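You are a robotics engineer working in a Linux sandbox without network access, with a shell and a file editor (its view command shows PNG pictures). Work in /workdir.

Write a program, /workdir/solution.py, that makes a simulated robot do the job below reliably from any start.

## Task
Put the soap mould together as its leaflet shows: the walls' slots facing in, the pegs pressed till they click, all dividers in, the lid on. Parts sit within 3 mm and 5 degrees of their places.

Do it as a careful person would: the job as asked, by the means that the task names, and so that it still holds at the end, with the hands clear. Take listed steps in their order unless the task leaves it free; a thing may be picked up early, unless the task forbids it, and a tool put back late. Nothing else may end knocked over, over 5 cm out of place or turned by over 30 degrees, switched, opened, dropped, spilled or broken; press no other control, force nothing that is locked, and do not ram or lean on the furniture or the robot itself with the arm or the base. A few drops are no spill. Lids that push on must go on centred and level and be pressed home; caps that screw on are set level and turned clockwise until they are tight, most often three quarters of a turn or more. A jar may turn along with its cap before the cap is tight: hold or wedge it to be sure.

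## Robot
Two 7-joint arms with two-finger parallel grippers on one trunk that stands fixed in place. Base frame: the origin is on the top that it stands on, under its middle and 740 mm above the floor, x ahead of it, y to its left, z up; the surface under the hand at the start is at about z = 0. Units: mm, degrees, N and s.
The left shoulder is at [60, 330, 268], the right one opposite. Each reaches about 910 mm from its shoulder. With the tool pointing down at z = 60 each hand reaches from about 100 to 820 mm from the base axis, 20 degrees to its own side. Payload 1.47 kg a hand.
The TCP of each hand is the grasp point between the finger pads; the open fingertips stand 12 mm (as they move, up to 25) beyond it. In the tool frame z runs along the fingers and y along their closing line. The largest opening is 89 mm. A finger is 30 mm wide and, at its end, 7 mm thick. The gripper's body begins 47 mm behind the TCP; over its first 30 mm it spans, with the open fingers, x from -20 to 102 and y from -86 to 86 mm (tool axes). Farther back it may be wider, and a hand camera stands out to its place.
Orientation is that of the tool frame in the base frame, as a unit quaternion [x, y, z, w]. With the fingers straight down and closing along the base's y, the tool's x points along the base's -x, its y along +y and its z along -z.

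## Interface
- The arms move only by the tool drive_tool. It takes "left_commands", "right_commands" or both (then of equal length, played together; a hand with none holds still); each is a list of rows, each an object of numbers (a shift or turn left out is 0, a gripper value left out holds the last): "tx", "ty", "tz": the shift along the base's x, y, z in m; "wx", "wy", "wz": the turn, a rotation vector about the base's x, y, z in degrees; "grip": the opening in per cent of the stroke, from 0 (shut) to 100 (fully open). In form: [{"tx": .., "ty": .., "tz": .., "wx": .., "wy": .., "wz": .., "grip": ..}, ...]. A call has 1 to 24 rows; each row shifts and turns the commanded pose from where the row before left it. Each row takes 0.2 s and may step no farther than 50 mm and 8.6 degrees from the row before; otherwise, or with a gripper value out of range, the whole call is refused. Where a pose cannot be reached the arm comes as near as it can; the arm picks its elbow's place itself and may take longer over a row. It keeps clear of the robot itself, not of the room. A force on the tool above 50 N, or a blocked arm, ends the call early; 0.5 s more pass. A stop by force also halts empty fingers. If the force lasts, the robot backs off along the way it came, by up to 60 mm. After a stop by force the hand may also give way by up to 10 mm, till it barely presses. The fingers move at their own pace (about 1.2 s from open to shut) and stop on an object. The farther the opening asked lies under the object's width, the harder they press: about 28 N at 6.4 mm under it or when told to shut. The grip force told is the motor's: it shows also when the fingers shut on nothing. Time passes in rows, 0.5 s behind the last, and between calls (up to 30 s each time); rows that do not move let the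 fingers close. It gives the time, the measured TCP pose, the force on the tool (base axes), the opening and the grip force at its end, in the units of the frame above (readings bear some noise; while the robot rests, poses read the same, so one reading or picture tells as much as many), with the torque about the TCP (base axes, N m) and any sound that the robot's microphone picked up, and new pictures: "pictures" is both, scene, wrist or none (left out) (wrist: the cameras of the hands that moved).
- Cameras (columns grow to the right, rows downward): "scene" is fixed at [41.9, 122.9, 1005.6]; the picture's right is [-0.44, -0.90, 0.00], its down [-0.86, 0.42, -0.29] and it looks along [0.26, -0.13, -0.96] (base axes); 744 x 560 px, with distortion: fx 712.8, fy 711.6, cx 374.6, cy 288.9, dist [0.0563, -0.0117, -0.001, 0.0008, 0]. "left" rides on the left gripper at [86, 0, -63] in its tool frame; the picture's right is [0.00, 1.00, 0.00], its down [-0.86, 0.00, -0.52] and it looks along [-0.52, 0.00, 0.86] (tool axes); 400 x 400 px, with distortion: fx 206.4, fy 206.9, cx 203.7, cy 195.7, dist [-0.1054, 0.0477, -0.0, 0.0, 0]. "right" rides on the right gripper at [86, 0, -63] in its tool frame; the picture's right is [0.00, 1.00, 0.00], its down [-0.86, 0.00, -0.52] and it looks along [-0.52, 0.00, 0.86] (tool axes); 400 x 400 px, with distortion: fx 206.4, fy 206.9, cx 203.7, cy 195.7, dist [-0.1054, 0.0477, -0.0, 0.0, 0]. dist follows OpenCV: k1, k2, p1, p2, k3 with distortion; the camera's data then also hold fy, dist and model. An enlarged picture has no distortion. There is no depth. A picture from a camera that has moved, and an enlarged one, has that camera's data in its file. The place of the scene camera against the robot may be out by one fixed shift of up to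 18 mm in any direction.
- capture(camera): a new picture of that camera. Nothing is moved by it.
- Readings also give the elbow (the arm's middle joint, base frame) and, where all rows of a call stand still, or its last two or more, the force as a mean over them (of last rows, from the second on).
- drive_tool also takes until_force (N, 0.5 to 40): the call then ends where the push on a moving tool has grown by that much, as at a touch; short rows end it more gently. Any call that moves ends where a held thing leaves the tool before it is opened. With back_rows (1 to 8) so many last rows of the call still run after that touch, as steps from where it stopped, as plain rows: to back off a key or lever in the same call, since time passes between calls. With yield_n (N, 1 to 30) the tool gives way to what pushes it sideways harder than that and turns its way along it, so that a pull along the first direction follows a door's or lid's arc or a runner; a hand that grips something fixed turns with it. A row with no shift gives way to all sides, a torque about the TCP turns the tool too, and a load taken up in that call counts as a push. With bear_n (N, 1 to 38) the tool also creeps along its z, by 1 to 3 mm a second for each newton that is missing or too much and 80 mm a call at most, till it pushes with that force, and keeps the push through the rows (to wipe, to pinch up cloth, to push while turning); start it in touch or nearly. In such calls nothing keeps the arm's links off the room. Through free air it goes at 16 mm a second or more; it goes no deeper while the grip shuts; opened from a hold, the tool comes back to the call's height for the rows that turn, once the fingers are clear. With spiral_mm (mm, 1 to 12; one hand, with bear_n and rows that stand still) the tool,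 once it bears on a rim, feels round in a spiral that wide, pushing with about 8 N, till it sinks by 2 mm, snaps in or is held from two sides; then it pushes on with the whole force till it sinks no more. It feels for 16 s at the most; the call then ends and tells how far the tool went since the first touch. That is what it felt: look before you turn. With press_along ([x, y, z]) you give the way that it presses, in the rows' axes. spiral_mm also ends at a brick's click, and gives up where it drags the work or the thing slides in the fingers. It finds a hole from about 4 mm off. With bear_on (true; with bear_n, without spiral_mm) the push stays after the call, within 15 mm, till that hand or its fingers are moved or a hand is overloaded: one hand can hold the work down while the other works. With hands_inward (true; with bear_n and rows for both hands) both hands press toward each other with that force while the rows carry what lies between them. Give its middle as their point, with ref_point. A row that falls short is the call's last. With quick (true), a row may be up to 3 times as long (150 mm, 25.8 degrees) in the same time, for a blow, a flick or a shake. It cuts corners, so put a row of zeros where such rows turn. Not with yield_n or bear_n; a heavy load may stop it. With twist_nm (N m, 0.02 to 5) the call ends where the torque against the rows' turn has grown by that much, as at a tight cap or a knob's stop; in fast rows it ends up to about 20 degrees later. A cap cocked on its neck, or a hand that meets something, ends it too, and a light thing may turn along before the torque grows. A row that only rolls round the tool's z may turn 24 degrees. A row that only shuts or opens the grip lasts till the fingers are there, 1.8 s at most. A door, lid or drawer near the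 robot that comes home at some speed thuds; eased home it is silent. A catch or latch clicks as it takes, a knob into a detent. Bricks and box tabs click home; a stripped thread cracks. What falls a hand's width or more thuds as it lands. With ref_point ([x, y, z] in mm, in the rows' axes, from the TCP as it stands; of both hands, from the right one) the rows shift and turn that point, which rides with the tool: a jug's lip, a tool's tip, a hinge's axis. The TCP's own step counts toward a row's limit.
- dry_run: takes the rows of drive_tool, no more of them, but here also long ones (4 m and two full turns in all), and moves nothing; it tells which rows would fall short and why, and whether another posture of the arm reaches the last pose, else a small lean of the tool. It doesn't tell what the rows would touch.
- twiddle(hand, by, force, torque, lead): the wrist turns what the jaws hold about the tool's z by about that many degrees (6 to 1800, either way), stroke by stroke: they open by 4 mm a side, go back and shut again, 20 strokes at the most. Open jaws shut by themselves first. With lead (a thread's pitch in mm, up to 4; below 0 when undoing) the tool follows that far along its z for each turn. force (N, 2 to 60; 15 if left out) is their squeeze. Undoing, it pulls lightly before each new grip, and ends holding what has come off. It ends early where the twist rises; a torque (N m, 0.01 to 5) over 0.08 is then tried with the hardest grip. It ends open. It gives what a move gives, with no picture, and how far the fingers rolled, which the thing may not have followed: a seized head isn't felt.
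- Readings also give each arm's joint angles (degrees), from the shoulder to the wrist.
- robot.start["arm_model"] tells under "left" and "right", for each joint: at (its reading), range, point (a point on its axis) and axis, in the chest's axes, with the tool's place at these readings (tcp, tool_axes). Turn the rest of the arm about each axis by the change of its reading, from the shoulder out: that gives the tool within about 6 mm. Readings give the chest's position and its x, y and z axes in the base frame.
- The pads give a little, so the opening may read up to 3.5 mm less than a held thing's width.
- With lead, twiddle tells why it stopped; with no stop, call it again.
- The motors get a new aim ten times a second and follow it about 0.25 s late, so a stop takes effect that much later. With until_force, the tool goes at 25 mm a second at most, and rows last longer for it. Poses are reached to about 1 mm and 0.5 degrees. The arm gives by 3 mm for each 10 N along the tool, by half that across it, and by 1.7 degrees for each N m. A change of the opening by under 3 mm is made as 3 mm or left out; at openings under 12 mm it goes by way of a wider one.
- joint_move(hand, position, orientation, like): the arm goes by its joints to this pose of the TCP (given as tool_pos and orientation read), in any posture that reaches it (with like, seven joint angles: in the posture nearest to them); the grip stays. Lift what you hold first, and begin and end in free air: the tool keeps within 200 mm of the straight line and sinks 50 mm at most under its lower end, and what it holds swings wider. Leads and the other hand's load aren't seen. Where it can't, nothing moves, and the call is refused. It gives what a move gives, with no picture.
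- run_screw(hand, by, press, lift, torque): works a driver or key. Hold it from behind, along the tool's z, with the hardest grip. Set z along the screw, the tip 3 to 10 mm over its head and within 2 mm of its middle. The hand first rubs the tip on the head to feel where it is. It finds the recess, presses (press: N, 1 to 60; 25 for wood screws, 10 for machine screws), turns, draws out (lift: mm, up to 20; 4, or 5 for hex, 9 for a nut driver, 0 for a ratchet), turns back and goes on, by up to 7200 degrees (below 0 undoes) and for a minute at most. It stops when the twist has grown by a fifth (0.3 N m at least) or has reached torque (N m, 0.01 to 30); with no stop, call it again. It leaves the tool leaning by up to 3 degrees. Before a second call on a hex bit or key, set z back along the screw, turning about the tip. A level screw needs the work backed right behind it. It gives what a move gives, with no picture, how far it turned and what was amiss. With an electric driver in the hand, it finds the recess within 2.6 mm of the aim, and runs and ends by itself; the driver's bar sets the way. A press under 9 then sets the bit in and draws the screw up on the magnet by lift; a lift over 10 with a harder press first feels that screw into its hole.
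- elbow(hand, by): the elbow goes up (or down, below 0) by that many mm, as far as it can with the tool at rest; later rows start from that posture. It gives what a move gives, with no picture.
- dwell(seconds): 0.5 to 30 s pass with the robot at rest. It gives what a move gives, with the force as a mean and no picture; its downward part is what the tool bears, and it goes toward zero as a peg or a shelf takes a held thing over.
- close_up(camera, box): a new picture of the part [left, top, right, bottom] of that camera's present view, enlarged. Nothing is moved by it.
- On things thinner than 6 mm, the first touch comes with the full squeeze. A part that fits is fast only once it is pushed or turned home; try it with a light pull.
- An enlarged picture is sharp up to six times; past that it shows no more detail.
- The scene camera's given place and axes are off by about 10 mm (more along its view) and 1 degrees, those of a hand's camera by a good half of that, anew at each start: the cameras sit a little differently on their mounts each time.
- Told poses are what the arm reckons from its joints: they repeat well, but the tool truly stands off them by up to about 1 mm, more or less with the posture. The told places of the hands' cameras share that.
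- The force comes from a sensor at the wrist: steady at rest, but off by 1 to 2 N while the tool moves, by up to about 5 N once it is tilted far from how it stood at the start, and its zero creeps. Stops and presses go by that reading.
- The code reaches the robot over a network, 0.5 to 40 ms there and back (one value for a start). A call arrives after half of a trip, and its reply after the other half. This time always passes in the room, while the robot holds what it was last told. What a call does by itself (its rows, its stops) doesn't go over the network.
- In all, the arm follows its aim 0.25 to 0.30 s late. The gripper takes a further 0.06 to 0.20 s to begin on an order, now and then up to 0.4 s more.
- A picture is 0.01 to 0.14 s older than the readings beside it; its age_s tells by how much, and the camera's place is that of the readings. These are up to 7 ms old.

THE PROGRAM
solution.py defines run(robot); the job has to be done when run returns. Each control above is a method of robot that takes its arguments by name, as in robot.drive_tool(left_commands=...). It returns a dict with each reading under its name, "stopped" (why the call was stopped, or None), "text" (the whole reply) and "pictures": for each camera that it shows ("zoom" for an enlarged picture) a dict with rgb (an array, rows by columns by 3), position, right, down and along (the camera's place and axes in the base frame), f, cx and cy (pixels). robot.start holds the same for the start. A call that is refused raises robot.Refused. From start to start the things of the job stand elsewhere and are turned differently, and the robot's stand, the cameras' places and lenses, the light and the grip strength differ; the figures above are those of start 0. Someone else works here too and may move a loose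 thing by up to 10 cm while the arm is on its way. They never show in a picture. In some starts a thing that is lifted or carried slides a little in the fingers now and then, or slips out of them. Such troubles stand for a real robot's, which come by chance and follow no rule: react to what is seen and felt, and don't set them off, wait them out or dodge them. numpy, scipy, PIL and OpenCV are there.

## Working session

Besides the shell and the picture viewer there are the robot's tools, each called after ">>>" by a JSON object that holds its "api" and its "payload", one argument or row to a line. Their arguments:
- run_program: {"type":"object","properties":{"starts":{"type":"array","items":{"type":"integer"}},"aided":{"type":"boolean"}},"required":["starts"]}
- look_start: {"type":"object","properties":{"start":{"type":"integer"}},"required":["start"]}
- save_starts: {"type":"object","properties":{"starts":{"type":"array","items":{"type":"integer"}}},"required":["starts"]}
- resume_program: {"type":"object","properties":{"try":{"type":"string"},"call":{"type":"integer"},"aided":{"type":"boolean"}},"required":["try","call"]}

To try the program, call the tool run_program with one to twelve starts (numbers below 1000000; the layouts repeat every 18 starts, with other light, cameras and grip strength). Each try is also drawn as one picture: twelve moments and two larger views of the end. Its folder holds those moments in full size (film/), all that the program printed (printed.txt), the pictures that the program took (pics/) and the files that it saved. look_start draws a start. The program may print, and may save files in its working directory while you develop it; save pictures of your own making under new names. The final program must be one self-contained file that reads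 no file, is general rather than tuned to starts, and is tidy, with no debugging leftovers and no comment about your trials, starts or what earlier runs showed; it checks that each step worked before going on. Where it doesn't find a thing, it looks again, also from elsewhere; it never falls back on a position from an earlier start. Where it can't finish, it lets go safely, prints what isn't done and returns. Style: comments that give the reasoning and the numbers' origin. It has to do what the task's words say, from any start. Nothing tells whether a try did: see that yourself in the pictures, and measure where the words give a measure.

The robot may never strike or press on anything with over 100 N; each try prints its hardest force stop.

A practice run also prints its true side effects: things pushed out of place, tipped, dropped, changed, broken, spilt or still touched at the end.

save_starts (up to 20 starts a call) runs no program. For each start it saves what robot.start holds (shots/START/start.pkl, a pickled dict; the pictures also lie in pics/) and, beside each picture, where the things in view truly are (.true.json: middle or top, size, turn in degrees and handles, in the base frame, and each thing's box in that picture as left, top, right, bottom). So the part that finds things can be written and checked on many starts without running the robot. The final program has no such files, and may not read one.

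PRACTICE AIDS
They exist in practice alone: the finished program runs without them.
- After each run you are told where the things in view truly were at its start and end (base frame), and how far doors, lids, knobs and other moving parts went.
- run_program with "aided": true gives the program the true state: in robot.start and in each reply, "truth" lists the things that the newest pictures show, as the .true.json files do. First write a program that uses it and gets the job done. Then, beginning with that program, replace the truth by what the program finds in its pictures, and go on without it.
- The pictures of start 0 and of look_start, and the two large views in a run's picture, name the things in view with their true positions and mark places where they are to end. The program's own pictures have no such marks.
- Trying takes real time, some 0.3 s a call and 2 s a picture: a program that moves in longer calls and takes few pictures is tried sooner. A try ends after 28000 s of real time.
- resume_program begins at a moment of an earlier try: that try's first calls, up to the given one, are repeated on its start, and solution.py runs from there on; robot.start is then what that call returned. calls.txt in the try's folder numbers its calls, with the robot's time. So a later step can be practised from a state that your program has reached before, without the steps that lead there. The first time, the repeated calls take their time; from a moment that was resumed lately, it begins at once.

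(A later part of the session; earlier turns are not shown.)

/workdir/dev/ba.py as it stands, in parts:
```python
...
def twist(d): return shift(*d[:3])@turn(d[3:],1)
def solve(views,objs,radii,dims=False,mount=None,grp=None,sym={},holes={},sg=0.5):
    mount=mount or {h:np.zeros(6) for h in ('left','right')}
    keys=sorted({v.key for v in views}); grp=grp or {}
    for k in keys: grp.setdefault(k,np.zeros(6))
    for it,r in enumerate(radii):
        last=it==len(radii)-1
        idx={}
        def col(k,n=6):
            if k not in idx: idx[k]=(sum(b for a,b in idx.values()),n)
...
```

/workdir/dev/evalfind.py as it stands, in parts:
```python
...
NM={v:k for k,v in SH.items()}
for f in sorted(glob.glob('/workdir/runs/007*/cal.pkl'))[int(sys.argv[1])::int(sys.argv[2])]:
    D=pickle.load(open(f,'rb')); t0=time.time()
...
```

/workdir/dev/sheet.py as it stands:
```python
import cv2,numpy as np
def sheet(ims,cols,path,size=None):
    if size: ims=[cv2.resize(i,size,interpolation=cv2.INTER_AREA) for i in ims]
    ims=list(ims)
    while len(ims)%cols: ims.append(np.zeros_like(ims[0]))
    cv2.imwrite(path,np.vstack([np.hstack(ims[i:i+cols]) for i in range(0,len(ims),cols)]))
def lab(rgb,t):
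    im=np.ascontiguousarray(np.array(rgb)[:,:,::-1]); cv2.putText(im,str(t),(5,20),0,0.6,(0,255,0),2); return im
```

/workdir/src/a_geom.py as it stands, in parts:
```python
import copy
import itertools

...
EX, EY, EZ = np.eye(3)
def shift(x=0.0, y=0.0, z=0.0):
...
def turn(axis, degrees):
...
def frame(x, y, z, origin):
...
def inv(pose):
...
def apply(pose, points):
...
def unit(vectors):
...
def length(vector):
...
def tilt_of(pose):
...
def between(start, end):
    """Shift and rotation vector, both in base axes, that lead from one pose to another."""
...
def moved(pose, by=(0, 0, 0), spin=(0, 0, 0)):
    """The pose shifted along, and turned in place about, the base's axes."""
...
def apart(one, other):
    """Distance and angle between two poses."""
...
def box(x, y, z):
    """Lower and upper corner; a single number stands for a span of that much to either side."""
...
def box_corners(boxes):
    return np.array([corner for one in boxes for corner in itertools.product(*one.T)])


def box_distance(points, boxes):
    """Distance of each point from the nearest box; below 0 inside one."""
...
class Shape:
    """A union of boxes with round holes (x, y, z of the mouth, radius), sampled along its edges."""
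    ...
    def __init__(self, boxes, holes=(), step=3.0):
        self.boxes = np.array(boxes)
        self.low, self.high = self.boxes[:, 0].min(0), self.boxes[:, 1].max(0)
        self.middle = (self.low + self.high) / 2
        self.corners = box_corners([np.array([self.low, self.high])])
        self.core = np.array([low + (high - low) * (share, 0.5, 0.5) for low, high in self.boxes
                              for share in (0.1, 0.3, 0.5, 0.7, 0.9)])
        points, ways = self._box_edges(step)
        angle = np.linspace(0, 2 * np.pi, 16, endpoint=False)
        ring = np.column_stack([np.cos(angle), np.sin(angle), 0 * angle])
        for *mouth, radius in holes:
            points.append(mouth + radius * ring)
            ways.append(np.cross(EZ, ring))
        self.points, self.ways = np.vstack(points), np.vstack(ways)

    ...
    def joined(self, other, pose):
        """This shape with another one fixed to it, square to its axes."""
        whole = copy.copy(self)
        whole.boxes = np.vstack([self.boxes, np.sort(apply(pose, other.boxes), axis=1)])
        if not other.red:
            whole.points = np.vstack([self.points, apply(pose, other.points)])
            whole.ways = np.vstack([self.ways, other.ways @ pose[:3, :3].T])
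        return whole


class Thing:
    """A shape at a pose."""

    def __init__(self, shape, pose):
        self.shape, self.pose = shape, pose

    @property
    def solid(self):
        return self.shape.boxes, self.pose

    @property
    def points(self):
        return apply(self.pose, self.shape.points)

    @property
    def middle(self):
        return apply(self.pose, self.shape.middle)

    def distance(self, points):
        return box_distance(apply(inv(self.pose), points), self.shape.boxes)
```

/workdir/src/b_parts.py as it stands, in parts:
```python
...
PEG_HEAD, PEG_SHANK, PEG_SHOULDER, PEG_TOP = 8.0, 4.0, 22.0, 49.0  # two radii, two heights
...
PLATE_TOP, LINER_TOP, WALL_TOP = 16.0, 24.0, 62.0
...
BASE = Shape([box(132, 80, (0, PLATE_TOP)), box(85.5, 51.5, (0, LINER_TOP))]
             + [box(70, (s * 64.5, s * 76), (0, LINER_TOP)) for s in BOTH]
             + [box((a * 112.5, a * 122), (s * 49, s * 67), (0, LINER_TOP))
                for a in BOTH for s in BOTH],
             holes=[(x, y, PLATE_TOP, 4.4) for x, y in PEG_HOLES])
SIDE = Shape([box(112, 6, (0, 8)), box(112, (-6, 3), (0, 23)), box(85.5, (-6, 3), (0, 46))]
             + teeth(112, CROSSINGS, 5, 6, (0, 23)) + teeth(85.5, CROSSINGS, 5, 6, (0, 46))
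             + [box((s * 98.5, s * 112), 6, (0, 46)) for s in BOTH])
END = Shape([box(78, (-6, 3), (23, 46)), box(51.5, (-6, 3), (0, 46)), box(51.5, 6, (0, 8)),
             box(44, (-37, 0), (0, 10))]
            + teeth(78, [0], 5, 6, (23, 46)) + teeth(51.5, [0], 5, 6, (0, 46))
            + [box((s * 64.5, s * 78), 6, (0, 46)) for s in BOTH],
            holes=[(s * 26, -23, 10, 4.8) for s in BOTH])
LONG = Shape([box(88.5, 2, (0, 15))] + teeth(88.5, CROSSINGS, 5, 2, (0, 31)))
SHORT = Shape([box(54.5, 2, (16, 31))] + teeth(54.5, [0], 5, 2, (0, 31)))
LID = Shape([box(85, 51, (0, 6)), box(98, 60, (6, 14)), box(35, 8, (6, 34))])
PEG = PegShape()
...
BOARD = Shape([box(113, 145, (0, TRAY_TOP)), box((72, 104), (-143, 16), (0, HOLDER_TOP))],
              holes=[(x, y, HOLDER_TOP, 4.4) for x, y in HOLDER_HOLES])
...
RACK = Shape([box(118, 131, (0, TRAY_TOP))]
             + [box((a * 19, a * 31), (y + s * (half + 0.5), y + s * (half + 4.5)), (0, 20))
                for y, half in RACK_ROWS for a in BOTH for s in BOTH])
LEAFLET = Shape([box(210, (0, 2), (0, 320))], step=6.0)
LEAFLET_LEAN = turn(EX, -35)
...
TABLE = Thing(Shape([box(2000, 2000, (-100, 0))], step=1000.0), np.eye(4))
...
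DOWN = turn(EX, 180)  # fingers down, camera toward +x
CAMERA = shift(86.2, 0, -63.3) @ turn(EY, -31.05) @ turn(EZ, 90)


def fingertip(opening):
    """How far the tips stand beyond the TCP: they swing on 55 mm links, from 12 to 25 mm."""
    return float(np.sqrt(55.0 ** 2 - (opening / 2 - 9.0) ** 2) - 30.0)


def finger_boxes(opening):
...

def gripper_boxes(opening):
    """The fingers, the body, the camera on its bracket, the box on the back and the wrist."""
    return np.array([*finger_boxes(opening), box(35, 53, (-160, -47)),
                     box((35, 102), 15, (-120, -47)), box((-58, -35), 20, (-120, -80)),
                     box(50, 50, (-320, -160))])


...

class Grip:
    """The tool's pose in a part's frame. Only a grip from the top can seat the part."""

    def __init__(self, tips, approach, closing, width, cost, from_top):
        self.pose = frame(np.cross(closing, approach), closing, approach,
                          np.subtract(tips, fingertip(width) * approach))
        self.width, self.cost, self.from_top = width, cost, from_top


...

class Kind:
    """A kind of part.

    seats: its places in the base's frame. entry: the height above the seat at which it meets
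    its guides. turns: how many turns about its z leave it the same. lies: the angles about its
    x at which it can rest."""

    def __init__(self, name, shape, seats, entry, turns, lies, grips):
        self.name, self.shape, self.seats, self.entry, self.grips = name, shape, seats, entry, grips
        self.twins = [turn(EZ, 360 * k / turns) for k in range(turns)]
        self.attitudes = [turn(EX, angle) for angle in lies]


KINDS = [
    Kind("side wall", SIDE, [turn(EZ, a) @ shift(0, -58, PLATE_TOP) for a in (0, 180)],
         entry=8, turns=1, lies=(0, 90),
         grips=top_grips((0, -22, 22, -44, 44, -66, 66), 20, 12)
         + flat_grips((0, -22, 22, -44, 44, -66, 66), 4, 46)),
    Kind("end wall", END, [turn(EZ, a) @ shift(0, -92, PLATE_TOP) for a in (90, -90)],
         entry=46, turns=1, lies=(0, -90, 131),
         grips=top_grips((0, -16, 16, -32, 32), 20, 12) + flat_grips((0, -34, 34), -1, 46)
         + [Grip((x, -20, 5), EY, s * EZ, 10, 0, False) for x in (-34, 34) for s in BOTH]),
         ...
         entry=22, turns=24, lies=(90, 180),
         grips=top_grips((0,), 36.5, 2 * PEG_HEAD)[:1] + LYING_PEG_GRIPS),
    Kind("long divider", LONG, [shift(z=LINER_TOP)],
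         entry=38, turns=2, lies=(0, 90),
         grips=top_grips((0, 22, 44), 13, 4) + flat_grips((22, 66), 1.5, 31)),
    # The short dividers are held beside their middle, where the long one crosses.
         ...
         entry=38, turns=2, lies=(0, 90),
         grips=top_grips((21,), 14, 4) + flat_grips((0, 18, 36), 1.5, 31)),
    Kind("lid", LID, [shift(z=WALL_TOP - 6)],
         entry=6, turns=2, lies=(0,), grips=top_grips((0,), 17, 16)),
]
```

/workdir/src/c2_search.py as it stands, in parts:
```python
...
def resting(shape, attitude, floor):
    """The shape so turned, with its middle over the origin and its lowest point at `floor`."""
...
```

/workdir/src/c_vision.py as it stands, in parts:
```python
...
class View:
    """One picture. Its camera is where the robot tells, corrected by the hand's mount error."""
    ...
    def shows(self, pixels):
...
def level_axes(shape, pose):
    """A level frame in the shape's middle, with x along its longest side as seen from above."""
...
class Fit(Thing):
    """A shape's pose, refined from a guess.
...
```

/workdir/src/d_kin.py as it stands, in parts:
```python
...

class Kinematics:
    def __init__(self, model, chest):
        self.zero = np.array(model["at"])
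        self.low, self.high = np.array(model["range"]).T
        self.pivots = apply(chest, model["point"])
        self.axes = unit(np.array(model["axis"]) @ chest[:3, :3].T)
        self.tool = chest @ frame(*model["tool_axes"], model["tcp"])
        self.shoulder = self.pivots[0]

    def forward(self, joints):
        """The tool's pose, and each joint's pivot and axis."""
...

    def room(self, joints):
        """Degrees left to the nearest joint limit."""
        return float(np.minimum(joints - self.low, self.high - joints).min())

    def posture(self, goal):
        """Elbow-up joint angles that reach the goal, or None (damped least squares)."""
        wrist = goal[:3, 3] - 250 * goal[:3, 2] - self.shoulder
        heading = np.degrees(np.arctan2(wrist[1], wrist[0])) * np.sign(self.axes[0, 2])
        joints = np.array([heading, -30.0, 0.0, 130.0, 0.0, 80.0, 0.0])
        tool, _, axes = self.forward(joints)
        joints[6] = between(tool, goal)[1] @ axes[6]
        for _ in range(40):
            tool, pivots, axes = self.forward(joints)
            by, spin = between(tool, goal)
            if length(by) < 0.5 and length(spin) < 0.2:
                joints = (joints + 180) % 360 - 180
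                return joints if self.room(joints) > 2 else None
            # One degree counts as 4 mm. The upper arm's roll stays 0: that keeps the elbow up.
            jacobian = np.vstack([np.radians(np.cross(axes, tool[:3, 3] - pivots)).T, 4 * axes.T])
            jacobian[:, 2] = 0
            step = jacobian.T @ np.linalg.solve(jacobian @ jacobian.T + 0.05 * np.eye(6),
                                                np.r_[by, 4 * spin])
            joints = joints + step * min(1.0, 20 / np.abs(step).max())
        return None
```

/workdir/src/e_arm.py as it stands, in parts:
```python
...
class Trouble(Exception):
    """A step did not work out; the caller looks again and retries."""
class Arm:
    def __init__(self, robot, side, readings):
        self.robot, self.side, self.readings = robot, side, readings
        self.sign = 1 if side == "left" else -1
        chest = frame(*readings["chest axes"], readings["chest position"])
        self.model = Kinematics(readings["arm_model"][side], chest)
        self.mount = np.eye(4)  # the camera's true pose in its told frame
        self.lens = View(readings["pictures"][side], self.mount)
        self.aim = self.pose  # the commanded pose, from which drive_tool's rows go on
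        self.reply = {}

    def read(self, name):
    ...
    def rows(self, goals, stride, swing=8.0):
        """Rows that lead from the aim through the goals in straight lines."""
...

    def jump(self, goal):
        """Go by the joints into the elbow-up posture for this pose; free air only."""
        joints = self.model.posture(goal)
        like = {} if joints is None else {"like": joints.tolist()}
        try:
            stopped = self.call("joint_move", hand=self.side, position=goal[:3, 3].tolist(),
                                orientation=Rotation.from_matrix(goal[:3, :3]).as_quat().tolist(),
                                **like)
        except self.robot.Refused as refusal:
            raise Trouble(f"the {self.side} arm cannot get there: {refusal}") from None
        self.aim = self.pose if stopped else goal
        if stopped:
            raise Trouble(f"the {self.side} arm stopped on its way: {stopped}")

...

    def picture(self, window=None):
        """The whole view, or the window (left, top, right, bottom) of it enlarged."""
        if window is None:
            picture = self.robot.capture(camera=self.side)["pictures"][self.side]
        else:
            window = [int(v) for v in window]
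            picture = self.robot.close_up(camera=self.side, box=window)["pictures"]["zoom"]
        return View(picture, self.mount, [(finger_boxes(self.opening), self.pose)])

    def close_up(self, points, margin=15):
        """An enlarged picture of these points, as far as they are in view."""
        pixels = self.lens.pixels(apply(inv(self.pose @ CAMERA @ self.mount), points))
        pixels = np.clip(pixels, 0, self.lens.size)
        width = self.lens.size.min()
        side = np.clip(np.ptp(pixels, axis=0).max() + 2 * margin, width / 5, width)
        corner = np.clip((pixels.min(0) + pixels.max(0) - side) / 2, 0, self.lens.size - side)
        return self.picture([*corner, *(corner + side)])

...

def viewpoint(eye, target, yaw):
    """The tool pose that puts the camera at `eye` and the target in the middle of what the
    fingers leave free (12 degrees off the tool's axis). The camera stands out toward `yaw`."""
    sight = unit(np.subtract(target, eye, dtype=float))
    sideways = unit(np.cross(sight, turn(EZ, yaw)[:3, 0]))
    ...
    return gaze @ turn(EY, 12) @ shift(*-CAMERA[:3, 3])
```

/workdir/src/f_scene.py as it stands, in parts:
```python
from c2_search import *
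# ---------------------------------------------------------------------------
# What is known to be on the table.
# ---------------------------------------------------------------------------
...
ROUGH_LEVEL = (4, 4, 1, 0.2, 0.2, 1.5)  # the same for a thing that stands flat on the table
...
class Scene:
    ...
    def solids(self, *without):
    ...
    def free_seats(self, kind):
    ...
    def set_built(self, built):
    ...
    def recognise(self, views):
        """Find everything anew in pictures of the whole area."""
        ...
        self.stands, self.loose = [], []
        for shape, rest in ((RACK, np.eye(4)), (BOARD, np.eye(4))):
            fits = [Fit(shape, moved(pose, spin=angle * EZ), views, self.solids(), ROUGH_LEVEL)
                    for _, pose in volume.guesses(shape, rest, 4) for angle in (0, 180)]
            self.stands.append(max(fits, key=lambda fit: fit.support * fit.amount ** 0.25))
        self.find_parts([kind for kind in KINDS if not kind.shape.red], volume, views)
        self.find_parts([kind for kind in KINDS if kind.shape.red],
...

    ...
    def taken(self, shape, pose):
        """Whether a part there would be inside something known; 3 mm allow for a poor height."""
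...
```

```bash
cd /workdir; cat > dev/t8.py <<'E'
from common import *
from e_arm import *
st=pickle.load(open('shots/14/start.pkl','rb'))
R=Arm(None,'right',dict(st)); M=R.model
print(st['arm_model']['right']['at'])
def ik(goal,j3):
    wrist = goal[:3, 3] - 250 * goal[:3, 2] - M.shoulder
    heading = np.degrees(np.arctan2(wrist[1], wrist[0])) * np.sign(M.axes[0, 2])
    joints = np.array([heading, -30.0, j3, 130.0, 0.0, 80.0, 0.0])
    tool, _, axes = M.forward(joints)
    joints[6] = between(tool, goal)[1] @ axes[6]
    for _ in range(60):
        tool, pivots, axes = M.forward(joints)
        by, spin = between(tool, goal)
        if length(by) < 0.5 and length(spin) < 0.2: return joints.round(),pivots[3].round()
        J = np.vstack([np.radians(np.cross(axes, tool[:3, 3] - pivots)).T, 4 * axes.T]); J[:, 2] = 0
        step = J.T @ np.linalg.solve(J @ J.T + 0.05 * np.eye(6), np.r_[by, 4 * spin])
        joints = joints + step * min(1.0, 20 / np.abs(step).max())
for r in (140,180,200,230,600,700):
  for z in (30,55):
    print(r,z,*[ik(shift(60+r,-330,z)@DOWN,j3) for j3 in (0,40)])
print(M.forward(np.array([0,-30,0,130,0,80,0.]))[1])
E
python3 dev/t8.py
```

```text
[65.55, -24.26, -36.93, 121.06, -14.59, 79.05, -146.03]
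140 30 (array([  0., -70.,   0., 196.,  -0.,  53.,   0.]), array([-197., -330.,  419.])) (array([ -4., -71.,  40., 195.,  45.,  60., -15.]), array([-200., -277.,  403.]))
140 55 (array([  0., -80.,   0., 194.,  -0.,  66.,   0.]), array([-220., -330.,  369.])) (array([-10., -83.,  40., 192.,  42.,  73., -18.]), array([-216., -249.,  344.]))
180 30 (array([  0., -38.,   0., 187.,  -0.,  31.,   0.]), array([ -77., -330.,  532.])) (array([-19., -41.,  40., 185.,  44.,  37., -24.]), array([ -81., -246.,  517.]))
180 55 (array([  0., -49.,   0., 186.,  -0.,  43.,   0.]), array([-126., -330.,  501.])) (array([-21., -53.,  40., 184.,  42.,  51., -24.]), array([-125., -223.,  475.]))
200 30 (array([  0., -29.,   0., 183.,  -0.,  26.,   0.]), array([ -38., -330.,  549.])) (array([-23., -33.,  40., 181.,  41.,  32., -24.]), array([ -41., -250.,  536.]))
200 55 (array([  0., -39.,   0., 182.,  -0.,  37.,   0.]), array([ -84., -330.,  528.])) (array([-25., -44.,  40., 180.,  40.,  44., -25.]), array([ -86., -226.,  506.]))
230 30 (array([  0., -20.,   0., 177.,  -0.,  23.,   0.]), array([   8., -330.,  561.])) (array([-28., -23.,  40., 176.,  34.,  27., -22.]), array([   6., -263.,  553.]))
230 55 (array([  0., -29.,   0., 176.,  -0.,  32.,   0.]), array([ -34., -330.,  550.])) (array([-29., -33.,  40., 175.,  35.,  38., -23.]), array([ -35., -239.,  535.]))
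600 30 (array([ 0., 39.,  0., 95.,  0., 45.,  0.]), array([ 286., -330.,  462.])) (array([-32.,  48.,  40.,  94., -37.,  53.,  22.]), array([ 284., -431.,  436.]))
600 55 (array([ 0., 37.,  0., 95.,  0., 48.,  0.]), array([ 277., -330.,  472.])) (array([-32.,  45.,  40.,  94., -34.,  54.,  20.]), array([ 277., -425.,  448.]))
700 30 (array([ 0., 62.,  0., 55.,  0., 63.,  0.]), array([ 343., -330.,  361.])) (array([-18.,  68.,  40.,  53., -40.,  70.,  15.]), array([ 343., -389.,  339.]))
700 55 (array([ 0., 60.,  0., 54.,  0., 66.,  0.]), array([ 339., -330.,  370.])) (array([-18.,  66.,  40.,  53., -38.,  72.,  14.]), array([ 340., -387.,  350.]))
[[  59.93 -330.11  267.9 ]
 [  59.93 -330.11  267.9 ]
 [ -86.57 -330.12  521.72]
 [ -41.12 -330.09  547.91]
 [ 309.7  -330.11  564.74]
 [ 309.7  -330.11  564.74]
 [ 385.63 -330.14  467.76]]
```

```bash
cd /workdir; python3 - <<'E'
p='src/a_geom.py'; s=open(p).read()
s=s.replace('''    return np.array([corner for one in boxes for corner in itertools.product(*one.T)])
''','''    return boxes[:, list(itertools.product((0, 1), repeat=3)), [0, 1, 2]].reshape(-1, 3)
''').replace("box_corners([np.array([self.low, self.high])])","box_corners(np.array([[self.low, self.high]]))")
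s=s.replace('''        if not other.red:
            whole.points''','''        whole.corners = box_corners(np.array([[self.low, whole.boxes[:, 1].max(0)]]))
        if not other.red:
            whole.points''')
s+='''

def clearance(boxes, pose, things, far=30.0):
    """The least distance between the boxes and the things, counted up to `far`. Two solids are
    nearest at an edge of one of them, so the things' edges and the boxes' corners suffice."""
    corners, back = apply(pose, box_corners(boxes)), inv(pose)
    low, high, nearest = corners.min(0) - far, corners.max(0) + far, far
    for thing in things:
        hull = apply(thing.pose, thing.shape.corners)
        if (hull.min(0) < high).all() and (hull.max(0) > low).all():
            points = thing.points
            points = apply(back, points[((points > low) & (points < high)).all(1)])
            nearest = min(thing.distance(corners).min(),
                          box_distance(points, boxes).min(initial=nearest))
    return float(nearest)
'''
open(p,'w').write(s)

p='src/b_parts.py'; s=open(p).read()
a=s.index('class Grip:'); b=s.index('class Kind:')
s=s[:a]+'''LEANS = (0, -15, 15, -30, 30)  # near its own column an arm gets there only with a leaning hand


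class Grip:
    """The tool's pose in a part's frame. The fingertips pass through `tips` with their middle
    `aside` of it, and lean about that point. Only a grip from the top can seat the part."""

    def __init__(self, tips, approach, closing, width, cost, lean=0, aside=(0, 0, 0)):
        upright = frame(np.cross(closing, approach), closing, approach,
                        aside - fingertip(width) * approach)
        self.pose = shift(*tips) @ turn(closing, lean) @ upright
        self.width, self.cost, self.from_top = width, cost + abs(lean) / 15, approach[2] < 0


def top_grips(xs, heights, width):
    """Grips across a part at these places and fingertip heights, each listed best first."""
    return [Grip((x, 0, z), -EZ, s * EY, width, (abs(x) - xs[0]) / 20 + (z - heights[0]) / 6, lean)
            for x in xs for z in heights for s in BOTH for lean in LEANS]


def flat_grips(xs, depth, height):
    """Grips by the upper and lower edge of a part that lies on one of its faces."""
    return [Grip((x, face * depth, height / 2), face * EY, s * EZ, height, abs(x) / 40, lean,
                 aside=face * s * np.sign(lean) * 11 * EX)
            for x in xs for face in BOTH for s in BOTH for lean in LEANS]


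# A lying peg is taken by the lower 11 mm of its head, which leaves the rest to the other hand.
# Where the fingers have no room for that, it is taken elsewhere on the head or by its two
# ends, and laid down in the open first.
LYING_PEG_GRIPS = (
    [Grip((0, depth, z), EY, s * EX, 2 * PEG_HEAD, (6 - depth) / 3, lean, aside * EZ)
     for z, aside in ((27, -9), (34, 0), (42, 9)) for depth in (6, 3) for s in BOTH
     for lean in LEANS]
    + [Grip((0, 5, PEG_TOP / 2), EY, s * EZ, PEG_TOP, 0.5 + abs(aside) / 15, lean, aside * EX)
       for aside in (0, -6, 6, -11, 11) for s in BOTH for lean in LEANS])


'''+s[b:]
s=s.replace('''        self.name, self.shape, self.seats, self.entry, self.grips = name, shape, seats, entry, grips
''','''        self.name, self.shape, self.seats, self.entry = name, shape, seats, entry
        self.grips = [grip for grip in grips
                      if clearance(HAND_BODY, grip.pose, [Thing(shape, np.eye(4))]) > 8]
''')
s=s.replace("66, 66), 20, 12)","66, 66), (20, 32), 12)").replace("32, 32), 20, 12)","32, 32), (20, 30), 12)")
s=s.replace("top_grips((0,), 36.5, 2 * PEG_HEAD)[:1]","top_grips((0,), (31, 36.5), 2 * PEG_HEAD)").replace("44), 13, 4)","44), (14,), 4)").replace("(21,), 14, 4)","(21,), (14,), 4)").replace("(0,), 17, 16)","(0,), (18, 22), 16)")
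a=s.index('def gripper_boxes'); b=s.index('# ---------------------------------------------------------------------------\n# The leaflet')
s=s[:a]+'''def gripper_boxes(opening):
    return np.vstack([finger_boxes(opening), HAND_BODY])


'''+s[b:]
s=s.replace('''turn(EZ, 90)


def fingertip''','''turn(EZ, 90)
# The body, the camera on its bracket, the box on the back and the wrist.
HAND_BODY = np.array([box(35, 53, (-160, -47)), box((35, 102), 15, (-120, -47)),
                      box((-58, -35), 20, (-120, -80)), box(50, 50, (-320, -160))])


def fingertip''')
open(p,'w').write(s)

p='src/d_kin.py'; s=open(p).read()
a=s.index('    def room(self')
s=s[:a]+'''    def posture(self, goal):
        """Joint angles that reach the goal, or None. The elbow points up; only close to the
        arm's column, where it cannot bend far enough, it swings out to one side."""
        for roll in (0.0, 60.0, -60.0):
            joints = self.solve(goal, roll)
            if joints is None or ((joints > self.low) & (joints < self.high)).all():
                return joints
        return None

    def solve(self, goal, roll):
        """Damped least squares, with the upper arm's roll given."""
        wrist = goal[:3, 3] - 250 * goal[:3, 2] - self.shoulder
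        heading = np.degrees(np.arctan2(wrist[1], wrist[0])) * np.sign(self.axes[0, 2])
        joints = np.array([heading, -30.0, roll, 130.0, 0.0, 80.0, 0.0])
        tool, _, axes = self.forward(joints)
        joints[6] = between(tool, goal)[1] @ axes[6]
        for _ in range(30):
            tool, pivots, axes = self.forward(joints)
            by, spin = between(tool, goal)
            if length(by) < 0.5 and length(spin) < 0.2:
                middle = (self.low + self.high) / 2
                return (joints - middle + 180) % 360 - 180 + middle
            # One degree counts as 4 mm.
            jacobian = np.vstack([np.radians(np.cross(axes, tool[:3, 3] - pivots)).T, 4 * axes.T])
            jacobian[:, 2] = 0
            step = jacobian.T @ np.linalg.solve(jacobian @ jacobian.T + 0.05 * np.eye(6),
                                                np.r_[by, 4 * spin])
            joints = joints + step * min(1.0, 20 / np.abs(step).max())
        return None
'''
s=s.replace('''        self.low, self.high = np.array(model["range"]).T
''','''        spare = np.array([5, 3, 5, 0.5, 5, 3, 6])  # degrees kept free for the small moves
        self.low, self.high = np.array(model["range"]).T + [spare, -spare]
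''')
open(p,'w').write(s)

p='src/e_arm.py'; s=open(p).read()
a=s.index('    def close_up(self'); b=s.index('def viewpoint')
s=s[:a]+'''    def cover(self, points, grain):
        """Enlarged pictures, of about `grain` mm a pixel, of those points that are in view."""
        local = apply(inv(self.pose @ CAMERA @ self.mount), points)
        pixels = self.lens.pixels(local)
        seen = self.lens.shows(pixels) & (local[:, 2] > 20)
        if not seen.any():
            return []
        pixels, width = pixels[seen], self.lens.size.min()
        scale = self.lens.focal[0] / np.median(local[seen, 2])
        side = np.clip(grain * scale, 1 / 6, 1) * width
        low = np.maximum(pixels.min(0) - 0.1 * side, 0)
        span = np.minimum(pixels.max(0) + 0.1 * side, self.lens.size) - low
        pitch = span / np.ceil(span / side)
        cells = np.unique(np.floor((pixels - low) / pitch), axis=0)
        corners = np.clip(low + (cells + 0.5) * pitch - side / 2, 0, self.lens.size - side)
        return [self.picture([*corner, *(corner + side)]) for corner in corners]


'''+s[b:]
a=s.index('    def picture(self'); b=s.index('    def cover(self')
s=s[:a]+'''    def picture(self, window):
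        """The window (left, top, right, bottom) of the camera's view, enlarged."""
        reply = self.robot.close_up(camera=self.side, box=[int(v) for v in window])
        return View(reply["pictures"]["zoom"], self.mount, [(finger_boxes(self.opening), self.pose)])

'''+s[b:]
s=s.replace('''        self.reply = {}
''','''        self.load = None      # the held part, with its pose in the tool frame
        self.reply = {}
''')
s=s.replace('''    def solid(self):
        return gripper_boxes(self.opening), self.pose
''','''    @property
    def held(self):
        """The held part, with its pose in the base frame."""
        return self.load and Thing(self.load.shape, self.pose @ self.load.pose)
''')
s=s.replace('''    def jump(self, goal):
        """Go by the joints into the elbow-up posture for this pose; free air only."""
        joints = self.model.posture(goal)
        like = {} if joints is None else {"like": joints.tolist()}
''','''    def can_drive(self, *goals):
        reply = self.robot.dry_run(**{f"{self.side}_commands": self.rows(list(goals), 25.0)})
        return "fall short" not in reply["text"]

    def jump(self, goal, joints):
        """Go to the pose by the joints, in the posture nearest to these angles; free air only."""
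''').replace("                                **like)","                                like=joints.tolist())")
open(p,'w').write(s)

p='src/f_scene.py'; s=open(p).read()
s=s.replace('''        for shape, rest in ((RACK, np.eye(4)), (BOARD, np.eye(4))):
            fits = [Fit(shape, moved(pose, spin=angle * EZ), views, self.solids(), ROUGH_LEVEL)
                    for _, pose in volume.guesses(shape, rest, 4) for angle in (0, 180)]
            self.stands.append(max(fits, key=lambda fit: fit.support * fit.amount ** 0.25))
''','''        for shape, lean in ((RACK, 0), (BOARD, 0), (LEAFLET, LEAFLET_LEAN)):
            guesses = volume.guesses(shape, resting(shape, turn(EX, lean), 0), 8 if lean else 3)
            fits = [Fit(shape, pose @ turn(EZ, angle), views, self.solids(), ROUGH_LEVEL)
                    for _, pose in guesses for angle in (0, 180)]
            self.stands.append(max(fits, key=lambda fit: fit.support * fit.amount ** 0.5))
''')
open(p,'w').write(s)
E
sed -i 's/^LEAFLET_LEAN = .*/LEAFLET_LEAN = -35/' src/b_parts.py
cat > src/g_plan.py <<'E'
from e_arm import *
from f_scene import *
# ---------------------------------------------------------------------------
# Planning: which hand takes a part how, and along which way. Nothing moves here.
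# Costs are rough marks of awkwardness; one mark is a lean of 15 degrees.
# ---------------------------------------------------------------------------

HOVER = 65.0         # the fingers stand this far off for the last look at a part
CARRY = WALL_TOP + 26  # height of a carried part's underside
PASSING, LAYING_DOWN = 2.0, 6.0  # costs of passing a part to the other hand, and of a detour


def lean_of(tool):
    return 180.0 - tilt_of(tool)


def raised(pose, height):
    return moved(pose, EZ * max(height - pose[2, 3], 0))


def finger_room(tool, width, things):
    """The opening with most room on both sides of the fingers, and that room. The fingertips
    may come close to what lies under them, so the tool is tried 3 mm short of its place."""
    rooms = [(min(gap, clearance(gripper_boxes(width + 2 * gap), tool @ shift(z=-3), things, 8.0)),
              width + 2 * gap) for gap in (7.0, 4.5, 3.0)]
    most = max(rooms)[0]
    return next(pair for pair in rooms if pair[0] > most - 0.3)


def crampedness(room):
    return 1.5 * max(4.5 - room, 0) if room > 0.8 else np.inf


class Pick:
    """A way to take a part: `load` is the part's pose in the tool frame, `twin` the turn of
    the part that the grip refers to, and `sequel` is "seat", "pass" or "lay down"."""

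    def __init__(self, arm, thing, twin, grip, opening, sequel, cost):
        self.arm, self.thing, self.twin, self.grip = arm, thing, twin, grip
        self.opening, self.sequel, self.cost = opening, sequel, cost

    @property
    def tool(self):
        return self.thing.pose @ self.twin @ self.grip.pose


class Planner:
    def __init__(self, scene, arms):
        self.scene, self.arms = scene, arms
        self.hand = Shape(gripper_boxes(30.0), step=12.0)
        self.failed = []  # (arm, tool pose) of the grips that did not work

    def other(self, arm):
        return self.arms[arm is self.arms[0]]

    def strain(self, arm, *poses):
        """The cost of reaching these poses: far out, or with the elbow swung aside, is worse."""
        postures = [arm.model.posture(pose) for pose in poses]
        if any(joints is None for joints in postures):
            return np.inf
        reach = length((poses[0][:3, 3] - arm.model.shoulder)[:2])
        return (abs(postures[0][2]) / 60 + abs(postures[0][6]) / 300
                + reach / 1000 + max(reach - 550, 0) / 60)

    def room(self, arm, tool, things):
        """How clear the hand and what it holds would be of the things."""
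        room = clearance(gripper_boxes(arm.opening), tool, things)
        if arm.load:
            room = clearance(arm.load.shape.boxes, tool @ arm.load.pose, things, max(room, 0))
        return room

    def route(self, arm, goal):
        """A pose to rise to, and the (pose, joints) to go through by the joints from there.

        The lowest clear way is taken. Where a long part would swing into something, the wrist
        makes its whole turn at one place along the way."""
        other = self.other(arm)
        things = self.scene.things() + [Thing(self.hand, other.pose)] + [other.held] * bool(other.load)
        best = (4.0, None)
        for height in (0, 120, 160, 220, 300):
            start, end = raised(arm.aim, height), raised(goal, height)
            first, last = arm.model.follow(arm.read("joint angles"), start), arm.model.posture(end)
            if first is None or last is None:
                continue
            for share in (None, 0.5, 1.0, 0.0):
                stops = [] if share is None else [np.r_[(first + share * (last - first))[:6], wrist]
                                                  for wrist in (first[6], last[6])]
                room = 30.0
                for a, b in zip([first] + stops, stops + [last]):
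                    for joints in np.linspace(a, b, int(np.abs((b - a) / SWEEP_STEPS).max()) + 2):
                        if room > best[0]:
                            room = min(room, self.room(arm, arm.model.forward(joints)[0], things))
                if room > best[0]:
                    way = [(arm.model.forward(joints)[0], joints) for joints in stops]
                    best = (room, (start, way + [(end, last)]))
                if best[0] > 18:
                    return best[1]
        if not best[1]:
            raise Trouble(f"the {arm.side} hand has no clear way")
        return best[1]

    def lookout(self, arm, eyes, target):
        """A clear tool pose for looking at the target from the first of the eyes that allows one."""
        outward = np.degrees(np.arctan2(*(np.subtract(target, arm.model.shoulder))[1::-1]))
        for eye in eyes:
            poses = [viewpoint(eye, target, outward + yaw) for yaw in (0, -60, 60, -120, 120)]
            for pose in sorted(poses, key=lambda tool: max(lean_of(tool), 28)):
                if arm.model.posture(pose) is not None and self.room(arm, pose, self.scene.things()) > 25:
                    return pose
        return None

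    def seating(self, arm, kind, load, width):
        """The cost, number and pose (in the base's frame) of the best seat for a part held so."""
        options = []
        for number in self.scene.free_seats(kind):
            for twin in kind.twins[::max(len(kind.twins) // 4, 1)]:
                seat = kind.seats[number] @ twin
                tool = self.scene.mould.pose @ seat @ inv(load)
                cost = crampedness(finger_room(tool, width, self.scene.things())[0])
                if kind.shape is PEG:  # the camera should see the hole, not the wall before it
                    cost += 4 * ((seat @ inv(load))[0, 0] * seat[0, 3] < -50)
                if cost < np.inf:
                    cost += self.strain(arm, tool, moved(tool, EZ * (CARRY - seat[2, 3])))
                options.append((cost, number, seat))
        return min(options, key=lambda option: option[0])

    def passing(self, giver, kind, load, width):
        """The cost, the part's pose in the air and the other hand's grip (its twin and itself)
        for passing on a part held so. The two hands lean toward each other."""
        taker, giving = self.other(giver), inv(load)
        hand = [Thing(Shape(gripper_boxes(width), step=6.0), giving)]
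        options = []
        for twin, grip in itertools.product(kind.twins[::max(len(kind.twins) // 4, 1)], kind.grips):
            if grip.from_top and lean_of(grip.pose) < 1:
                taking = twin @ grip.pose
                room = clearance(finger_boxes(grip.width + 14), taking, hand, 8.0)
                if room > 2.5 and clearance(HAND_BODY, taking, hand, 8.0) > 5:
                    parallel = abs(taking[:3, 1] @ giving[:3, 1])  # crossed grips square it up
                    options.append((grip.cost + parallel + (8 - room) / 8, twin, grip))
        places = sorted(((x, y, 150) for x in (330, 400) for y in range(-240, 241, 80)),
                        key=lambda place: abs(place[1] - 200 * giver.sign) / 10
                        - min(self.scene.mould.distance([np.multiply(place, (1, 1, 0))])[0], 90))
        for cost, twin, grip in sorted(options, key=lambda option: option[0])[:6]:
            taking = twin @ grip.pose
            up, across = (unit(-giving[:3, 2] - taking[:3, 2]),
                          unit(taking[:3, 2] - giving[:3, 2]) * giver.sign)
            attitude = inv(frame(np.cross(across, up), across, up, kind.shape.middle))
            for place, yaw in itertools.product(places[:6], (0, -30, 30)):
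                pose = shift(*place) @ turn(EZ, yaw) @ attitude
                tools = [pose @ giving, pose @ taking]
                if (min(clearance(gripper_boxes(60), tool, self.scene.things()) for tool in tools) > 20
                        and clearance(kind.shape.boxes, pose, self.scene.things()) > 20
                        and all(self.strain(arm, tool, tool @ shift(z=-100)) < np.inf
                                for arm, tool in zip((giver, taker), tools))):
                    return cost, pose, twin, grip
        return np.inf, None, None, None

    def laying_down(self, arm, kind):
        """The tool pose that lays the held part on the table, in the open and in easy reach."""
        held, things = arm.held, self.scene.things(TABLE)
        axes = level_axes(kind.shape, held.pose)
        attitude = inv(axes) @ held.pose
        attitude[:3, 3] = 0
        if kind.shape is PEG and attitude[0, 2] > 0:  # tip outward, as the camera will be
            attitude = turn(EZ, 180) @ attitude
        spots = np.array([(x, y, 10.0) for x in range(160, 600, 20) for y in range(-500, 501, 20)])
        space = np.min([thing.distance(spots) for thing in things], axis=0)
        outward = (spots - arm.model.shoulder)[:, :2]
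        cost = (np.abs(np.hypot(*outward.T) - 330) / 5 + np.linalg.norm(spots - held.middle, axis=1) / 20
                - np.minimum(space, length(kind.shape.high - kind.shape.low) / 2 + 35))
        for k in np.argsort(cost)[:40]:
            for yaw in (0, -45, 45, -90, 90):
                heading = np.degrees(np.arctan2(outward[k, 1], outward[k, 0])) + yaw
                pose = shift(*spots[k, :2]) @ turn(EZ, heading) @ resting(kind.shape, attitude, 0)
                tool = pose @ inv(arm.load.pose)
                if self.room(arm, tool, things) > 15 and self.strain(arm, tool, moved(tool, 90 * EZ)) < 3:
                    return tool
        raise Trouble("there is no free place on the table")

    def pick(self, kind, things):
        """The best way to take one of these parts, or None."""
        options = []
        for thing, twin, grip in itertools.product(things, kind.twins, kind.grips):
            lean = lean_of(thing.pose @ twin @ grip.pose)
            if lean < 48:
                options.append((grip.cost + lean / 15 + PASSING * (not grip.from_top), thing, twin, grip))

        @functools.cache
        def sequel(arm, grip):
            plan = self.seating if grip.from_top else self.passing
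            cost = plan(arm, kind, inv(grip.pose), grip.width)[0]
            return (LAYING_DOWN, "lay down") if cost == np.inf else (
                cost / 4, "seat" if grip.from_top else "pass")

        best, bound = None, 25.0
        for cost, thing, twin, grip in sorted(options, key=lambda option: option[0]):
            if cost >= bound:
                break
            tool = thing.pose @ twin @ grip.pose
            room, opening = finger_room(tool, grip.width, self.scene.things(thing))
            for arm in self.arms:
                total = cost + crampedness(room) + sum(
                    3 for who, pose in self.failed if who is arm and max(apart(pose, tool)) < 8)
                if total < bound:
                    total += self.strain(arm, tool, tool @ shift(z=-HOVER), moved(tool, CARRY * EZ))
                if total < bound and total + sequel(arm, grip)[0] < bound:
                    bound = total + sequel(arm, grip)[0]
                    best = Pick(arm, thing, twin, grip, opening, sequel(arm, grip)[1], bound)
        return best
E
python3 - <<'E'
p='/workdir/src/d_kin.py'; s=open(p).read()
s=s.replace('''            joints = self.solve(goal, roll)
''','''            joints = np.array([heading, -30.0, roll, 130.0, 0.0, 80.0, 0.0])
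            tool, _, axes = self.forward(joints)
            joints[6] = between(tool, goal)[1] @ axes[6]
            joints = self.follow(joints, goal)
''').replace('''        for roll in (0.0, 60.0''','''        wrist = goal[:3, 3] - 250 * goal[:3, 2] - self.shoulder
        heading = np.degrees(np.arctan2(wrist[1], wrist[0])) * np.sign(self.axes[0, 2])
        for roll in (0.0, 60.0''')
a=s.index('    def solve('); b=s.index('        for _ in range(30):')
s=s[:a]+'''    def follow(self, joints, goal):
        """From these angles to the goal by damped least squares; the upper arm's roll stays."""
'''+s[b:]
s=s.replace('''

class Kinematics''','''
SWEEP_STEPS = np.array([3, 3, 4, 3, 6, 5, 10])  # turn of each joint that moves the hand some 25 mm


class Kinematics''')
open(p,'w').write(s)
p='/workdir/src/a_geom.py'; s=open(p).read()
s=s.replace("import itertools","import functools\nimport itertools")
open(p,'w').write(s)
E
cat > dev/evalplan.py <<'E'
from common import *
from g_plan import *
for f in sorted(glob.glob('/workdir/runs/007*/cal.pkl'))[int(sys.argv[1])::int(sys.argv[2])]:
    n=int(f[23:25]); c=f.replace('cal.pkl','scene.pkl'); ALL=[BASE,RACK,BOARD,LEAFLET,SIDE,END,PEG,LONG,SHORT,LID]
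    sc=Scene()
    if not os.path.exists(c):
        D=pickle.load(open(f,'rb')); sc.mould=Thing(BASE,D['base'])
        sc.recognise([v for s,vs in D['survey'] for v in vs])
        t=[t for t in D['truth'] if 'leaflet' in t['name']][0]
        print(n,'leaflet',sc.stands[2].middle-t['centre'],round(sc.stands[2].support,2),len(sc.loose))
        sc.stands[2].pose=shift(*t['centre'][:2])@turn(EZ,t['yaw'])@shift(0,-94,0)@turn(EX,-35)
        pickle.dump([(ALL.index(t.shape),t.pose) for t in [sc.mould]+sc.stands+sc.loose],open(c,'wb'))
    T=[Thing(ALL[k],p) for k,p in pickle.load(open(c,'rb'))]; sc.mould=T[0]; sc.stands=T[1:4]; sc.loose=T[4:]
    rd=dict(pickle.load(open(f'shots/{n%18}/start.pkl','rb'))); arms=[Arm(None,s,rd) for s in ('left','right')]
    P=Planner(sc,arms); out=[]; t0=time.time()
    for kind in KINDS:
        for _ in kind.seats:
            p=P.pick(kind,[t for t in sc.loose if t.shape is kind.shape])
            if p is None: out.append(kind.name[:3]+' NONE'); continue
            out.append(f"{kind.name[:3]}:{p.arm.side[0]}{p.sequel[0].upper()}{p.cost:.1f}"+(f"/{lean_of(p.tool):.0f}" if lean_of(p.tool)>8 else '')+('E' if p.grip.width==49 else ''))
            sc.loose.remove(p.thing); sc.set_built(sc.built+[(kind,sc.free_seats(kind)[0])])
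    print(n%18,' '.join(out),round(time.time()-t0),flush=True)
E
(python3 dev/evalplan.py 0 2 > /tmp/a 2>&1 & python3 dev/evalplan.py 1 2 > /tmp/b 2>&1; wait; cat /tmp/a /tmp/b)
```

```text
36 leaflet [-186.45  -12.74   -1.86] 0.38 13
0 sid:lS0.7 sid:rP4.9 end:rS0.6 end:rS0.7 peg:rS1.8 peg:rS1.8 peg:rP8.2/16 peg:rL13.6/15 lon:lS0.7 sho:lS1.0 sho:lS1.1 sho:lS1.3 lid:rS0.9 32
40 leaflet [-306.88  482.15    0.25] 0.41 13
4 sid:lS0.7 sid:lS1.6 end:rS0.4 end:rS0.9 peg:rS1.7 peg:rP3.6 peg:rP5.6 peg:rL10.0/15E lon:lS0.7 sho:lS0.9 sho:lS1.0 sho:lS1.0 lid:rS1.1 30
44 leaflet [-188.66   16.95    1.14] 0.39 13
8 sid:lS0.5 sid:lS0.6 end:rS0.6 end:rS0.7 peg:rS1.8 peg:rP3.4 peg:lP3.8 peg:rL13.5E lon:lS0.6 sho:lS0.9 sho:lS1.0 sho:lS1.2 lid:rS0.9 14
47 leaflet [-188.14  -12.66   -0.73] 0.41 13
11 sid:lS2.4/15 sid:lS2.7 end:rS0.7 end:rS0.8 peg:rS1.8 peg:rS2.7 peg:rP3.0 peg:rL10.5/15E lon:lS1.0 sho:lS0.9 sho:lS1.0 sho:lS1.2 lid:rS0.8 25
50 leaflet [-186.28  184.15    0.29] 0.34 12
14 sid:lS1.6 sid NONE end:rS0.6 end:lS0.8 peg:rS2.7/14 peg:rP3.3 peg:rP5.9/15 peg:rL16.1/20 lon:lS0.7 sho:lS0.9 sho:lS0.9 sho NONE lid:rS0.6 21
52 leaflet [-186.07  106.53    0.43] 0.3 13
16 sid:lS0.5 sid:lS0.5 end:rS0.6 end:rS0.7 peg:rS1.8 peg:rP2.7 peg:rL8.3 peg:rL10.7/15E lon:lS0.7 sho:lS0.9 sho:lS1.0 sho:lS1.1 lid:rS1.2 26
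38 leaflet [-189.37  105.44    1.35] 0.31 13
2 sid:lS2.7 sid:rS3.2 end:rS0.5 end:rS0.6 peg:rS1.8 peg:rS1.8 peg:rS3.6/15 peg:rP3.8 lon:lS0.7 sho:lS0.9 sho:lS1.0 sho:lS1.0 lid:rS0.8 17
41 leaflet [-186.51   37.39   -0.94] 0.37 13
5 sid:lS1.7 sid:lS2.7 end:rS0.6 end:rS0.7 peg:rP4.4 peg:rP8.2/15 peg:rP9.0/15 peg:rL16.6/15E lon:lS0.7 sho:lS0.9 sho:lS0.9 sho:lS1.0 lid:rS0.9 41
46 leaflet [-185.26   25.12   -0.52] 0.38 13
10 sid:lS0.5 sid:lS0.7 end:rS0.6 end:rS0.7 peg:lP3.2 peg:lP4.9 peg:rP8.9/15 peg:rL10.6 lon:lS0.6 sho:lS0.9 sho:lS0.9 sho:lS1.0 lid:rS0.9 18
48 leaflet [-190.11 -215.99   -0.54] 0.35 13
12 sid:lS0.6 sid:lS1.6 end:rS0.6 end:rS0.7 peg:rP3.1 peg:rL11.0/19 peg:rP11.4/30 peg:rP9.3/16 lon:lS0.7 sho:lS0.9 sho:lS0.9 sho:lS1.0 lid:rS0.9 45
51 leaflet [-184.58  -14.12   -2.91] 0.44 13
15 sid:lS0.6 sid:lS1.7 end:rS0.6 end:rS0.7 peg:rS1.8 peg:rS1.9 peg:rP7.9/15 peg:rL9.9 lon:lS0.7 sho:lS0.9 sho:lS0.9 sho:lS1.0 lid:rS0.8 22
53 leaflet [-255.34  195.01   -1.47] 0.32 13
17 sid:lS3.4/16 sid:lS4.4/15 end:rS0.6 end:rS0.6 peg:rS3.7/15 peg:rP5.7 peg:lP6.4 peg:rL15.4/17 lon:lS0.7 sho:lS0.9 sho:lS0.9 sho:lS1.0 lid:rS0.6 28
```

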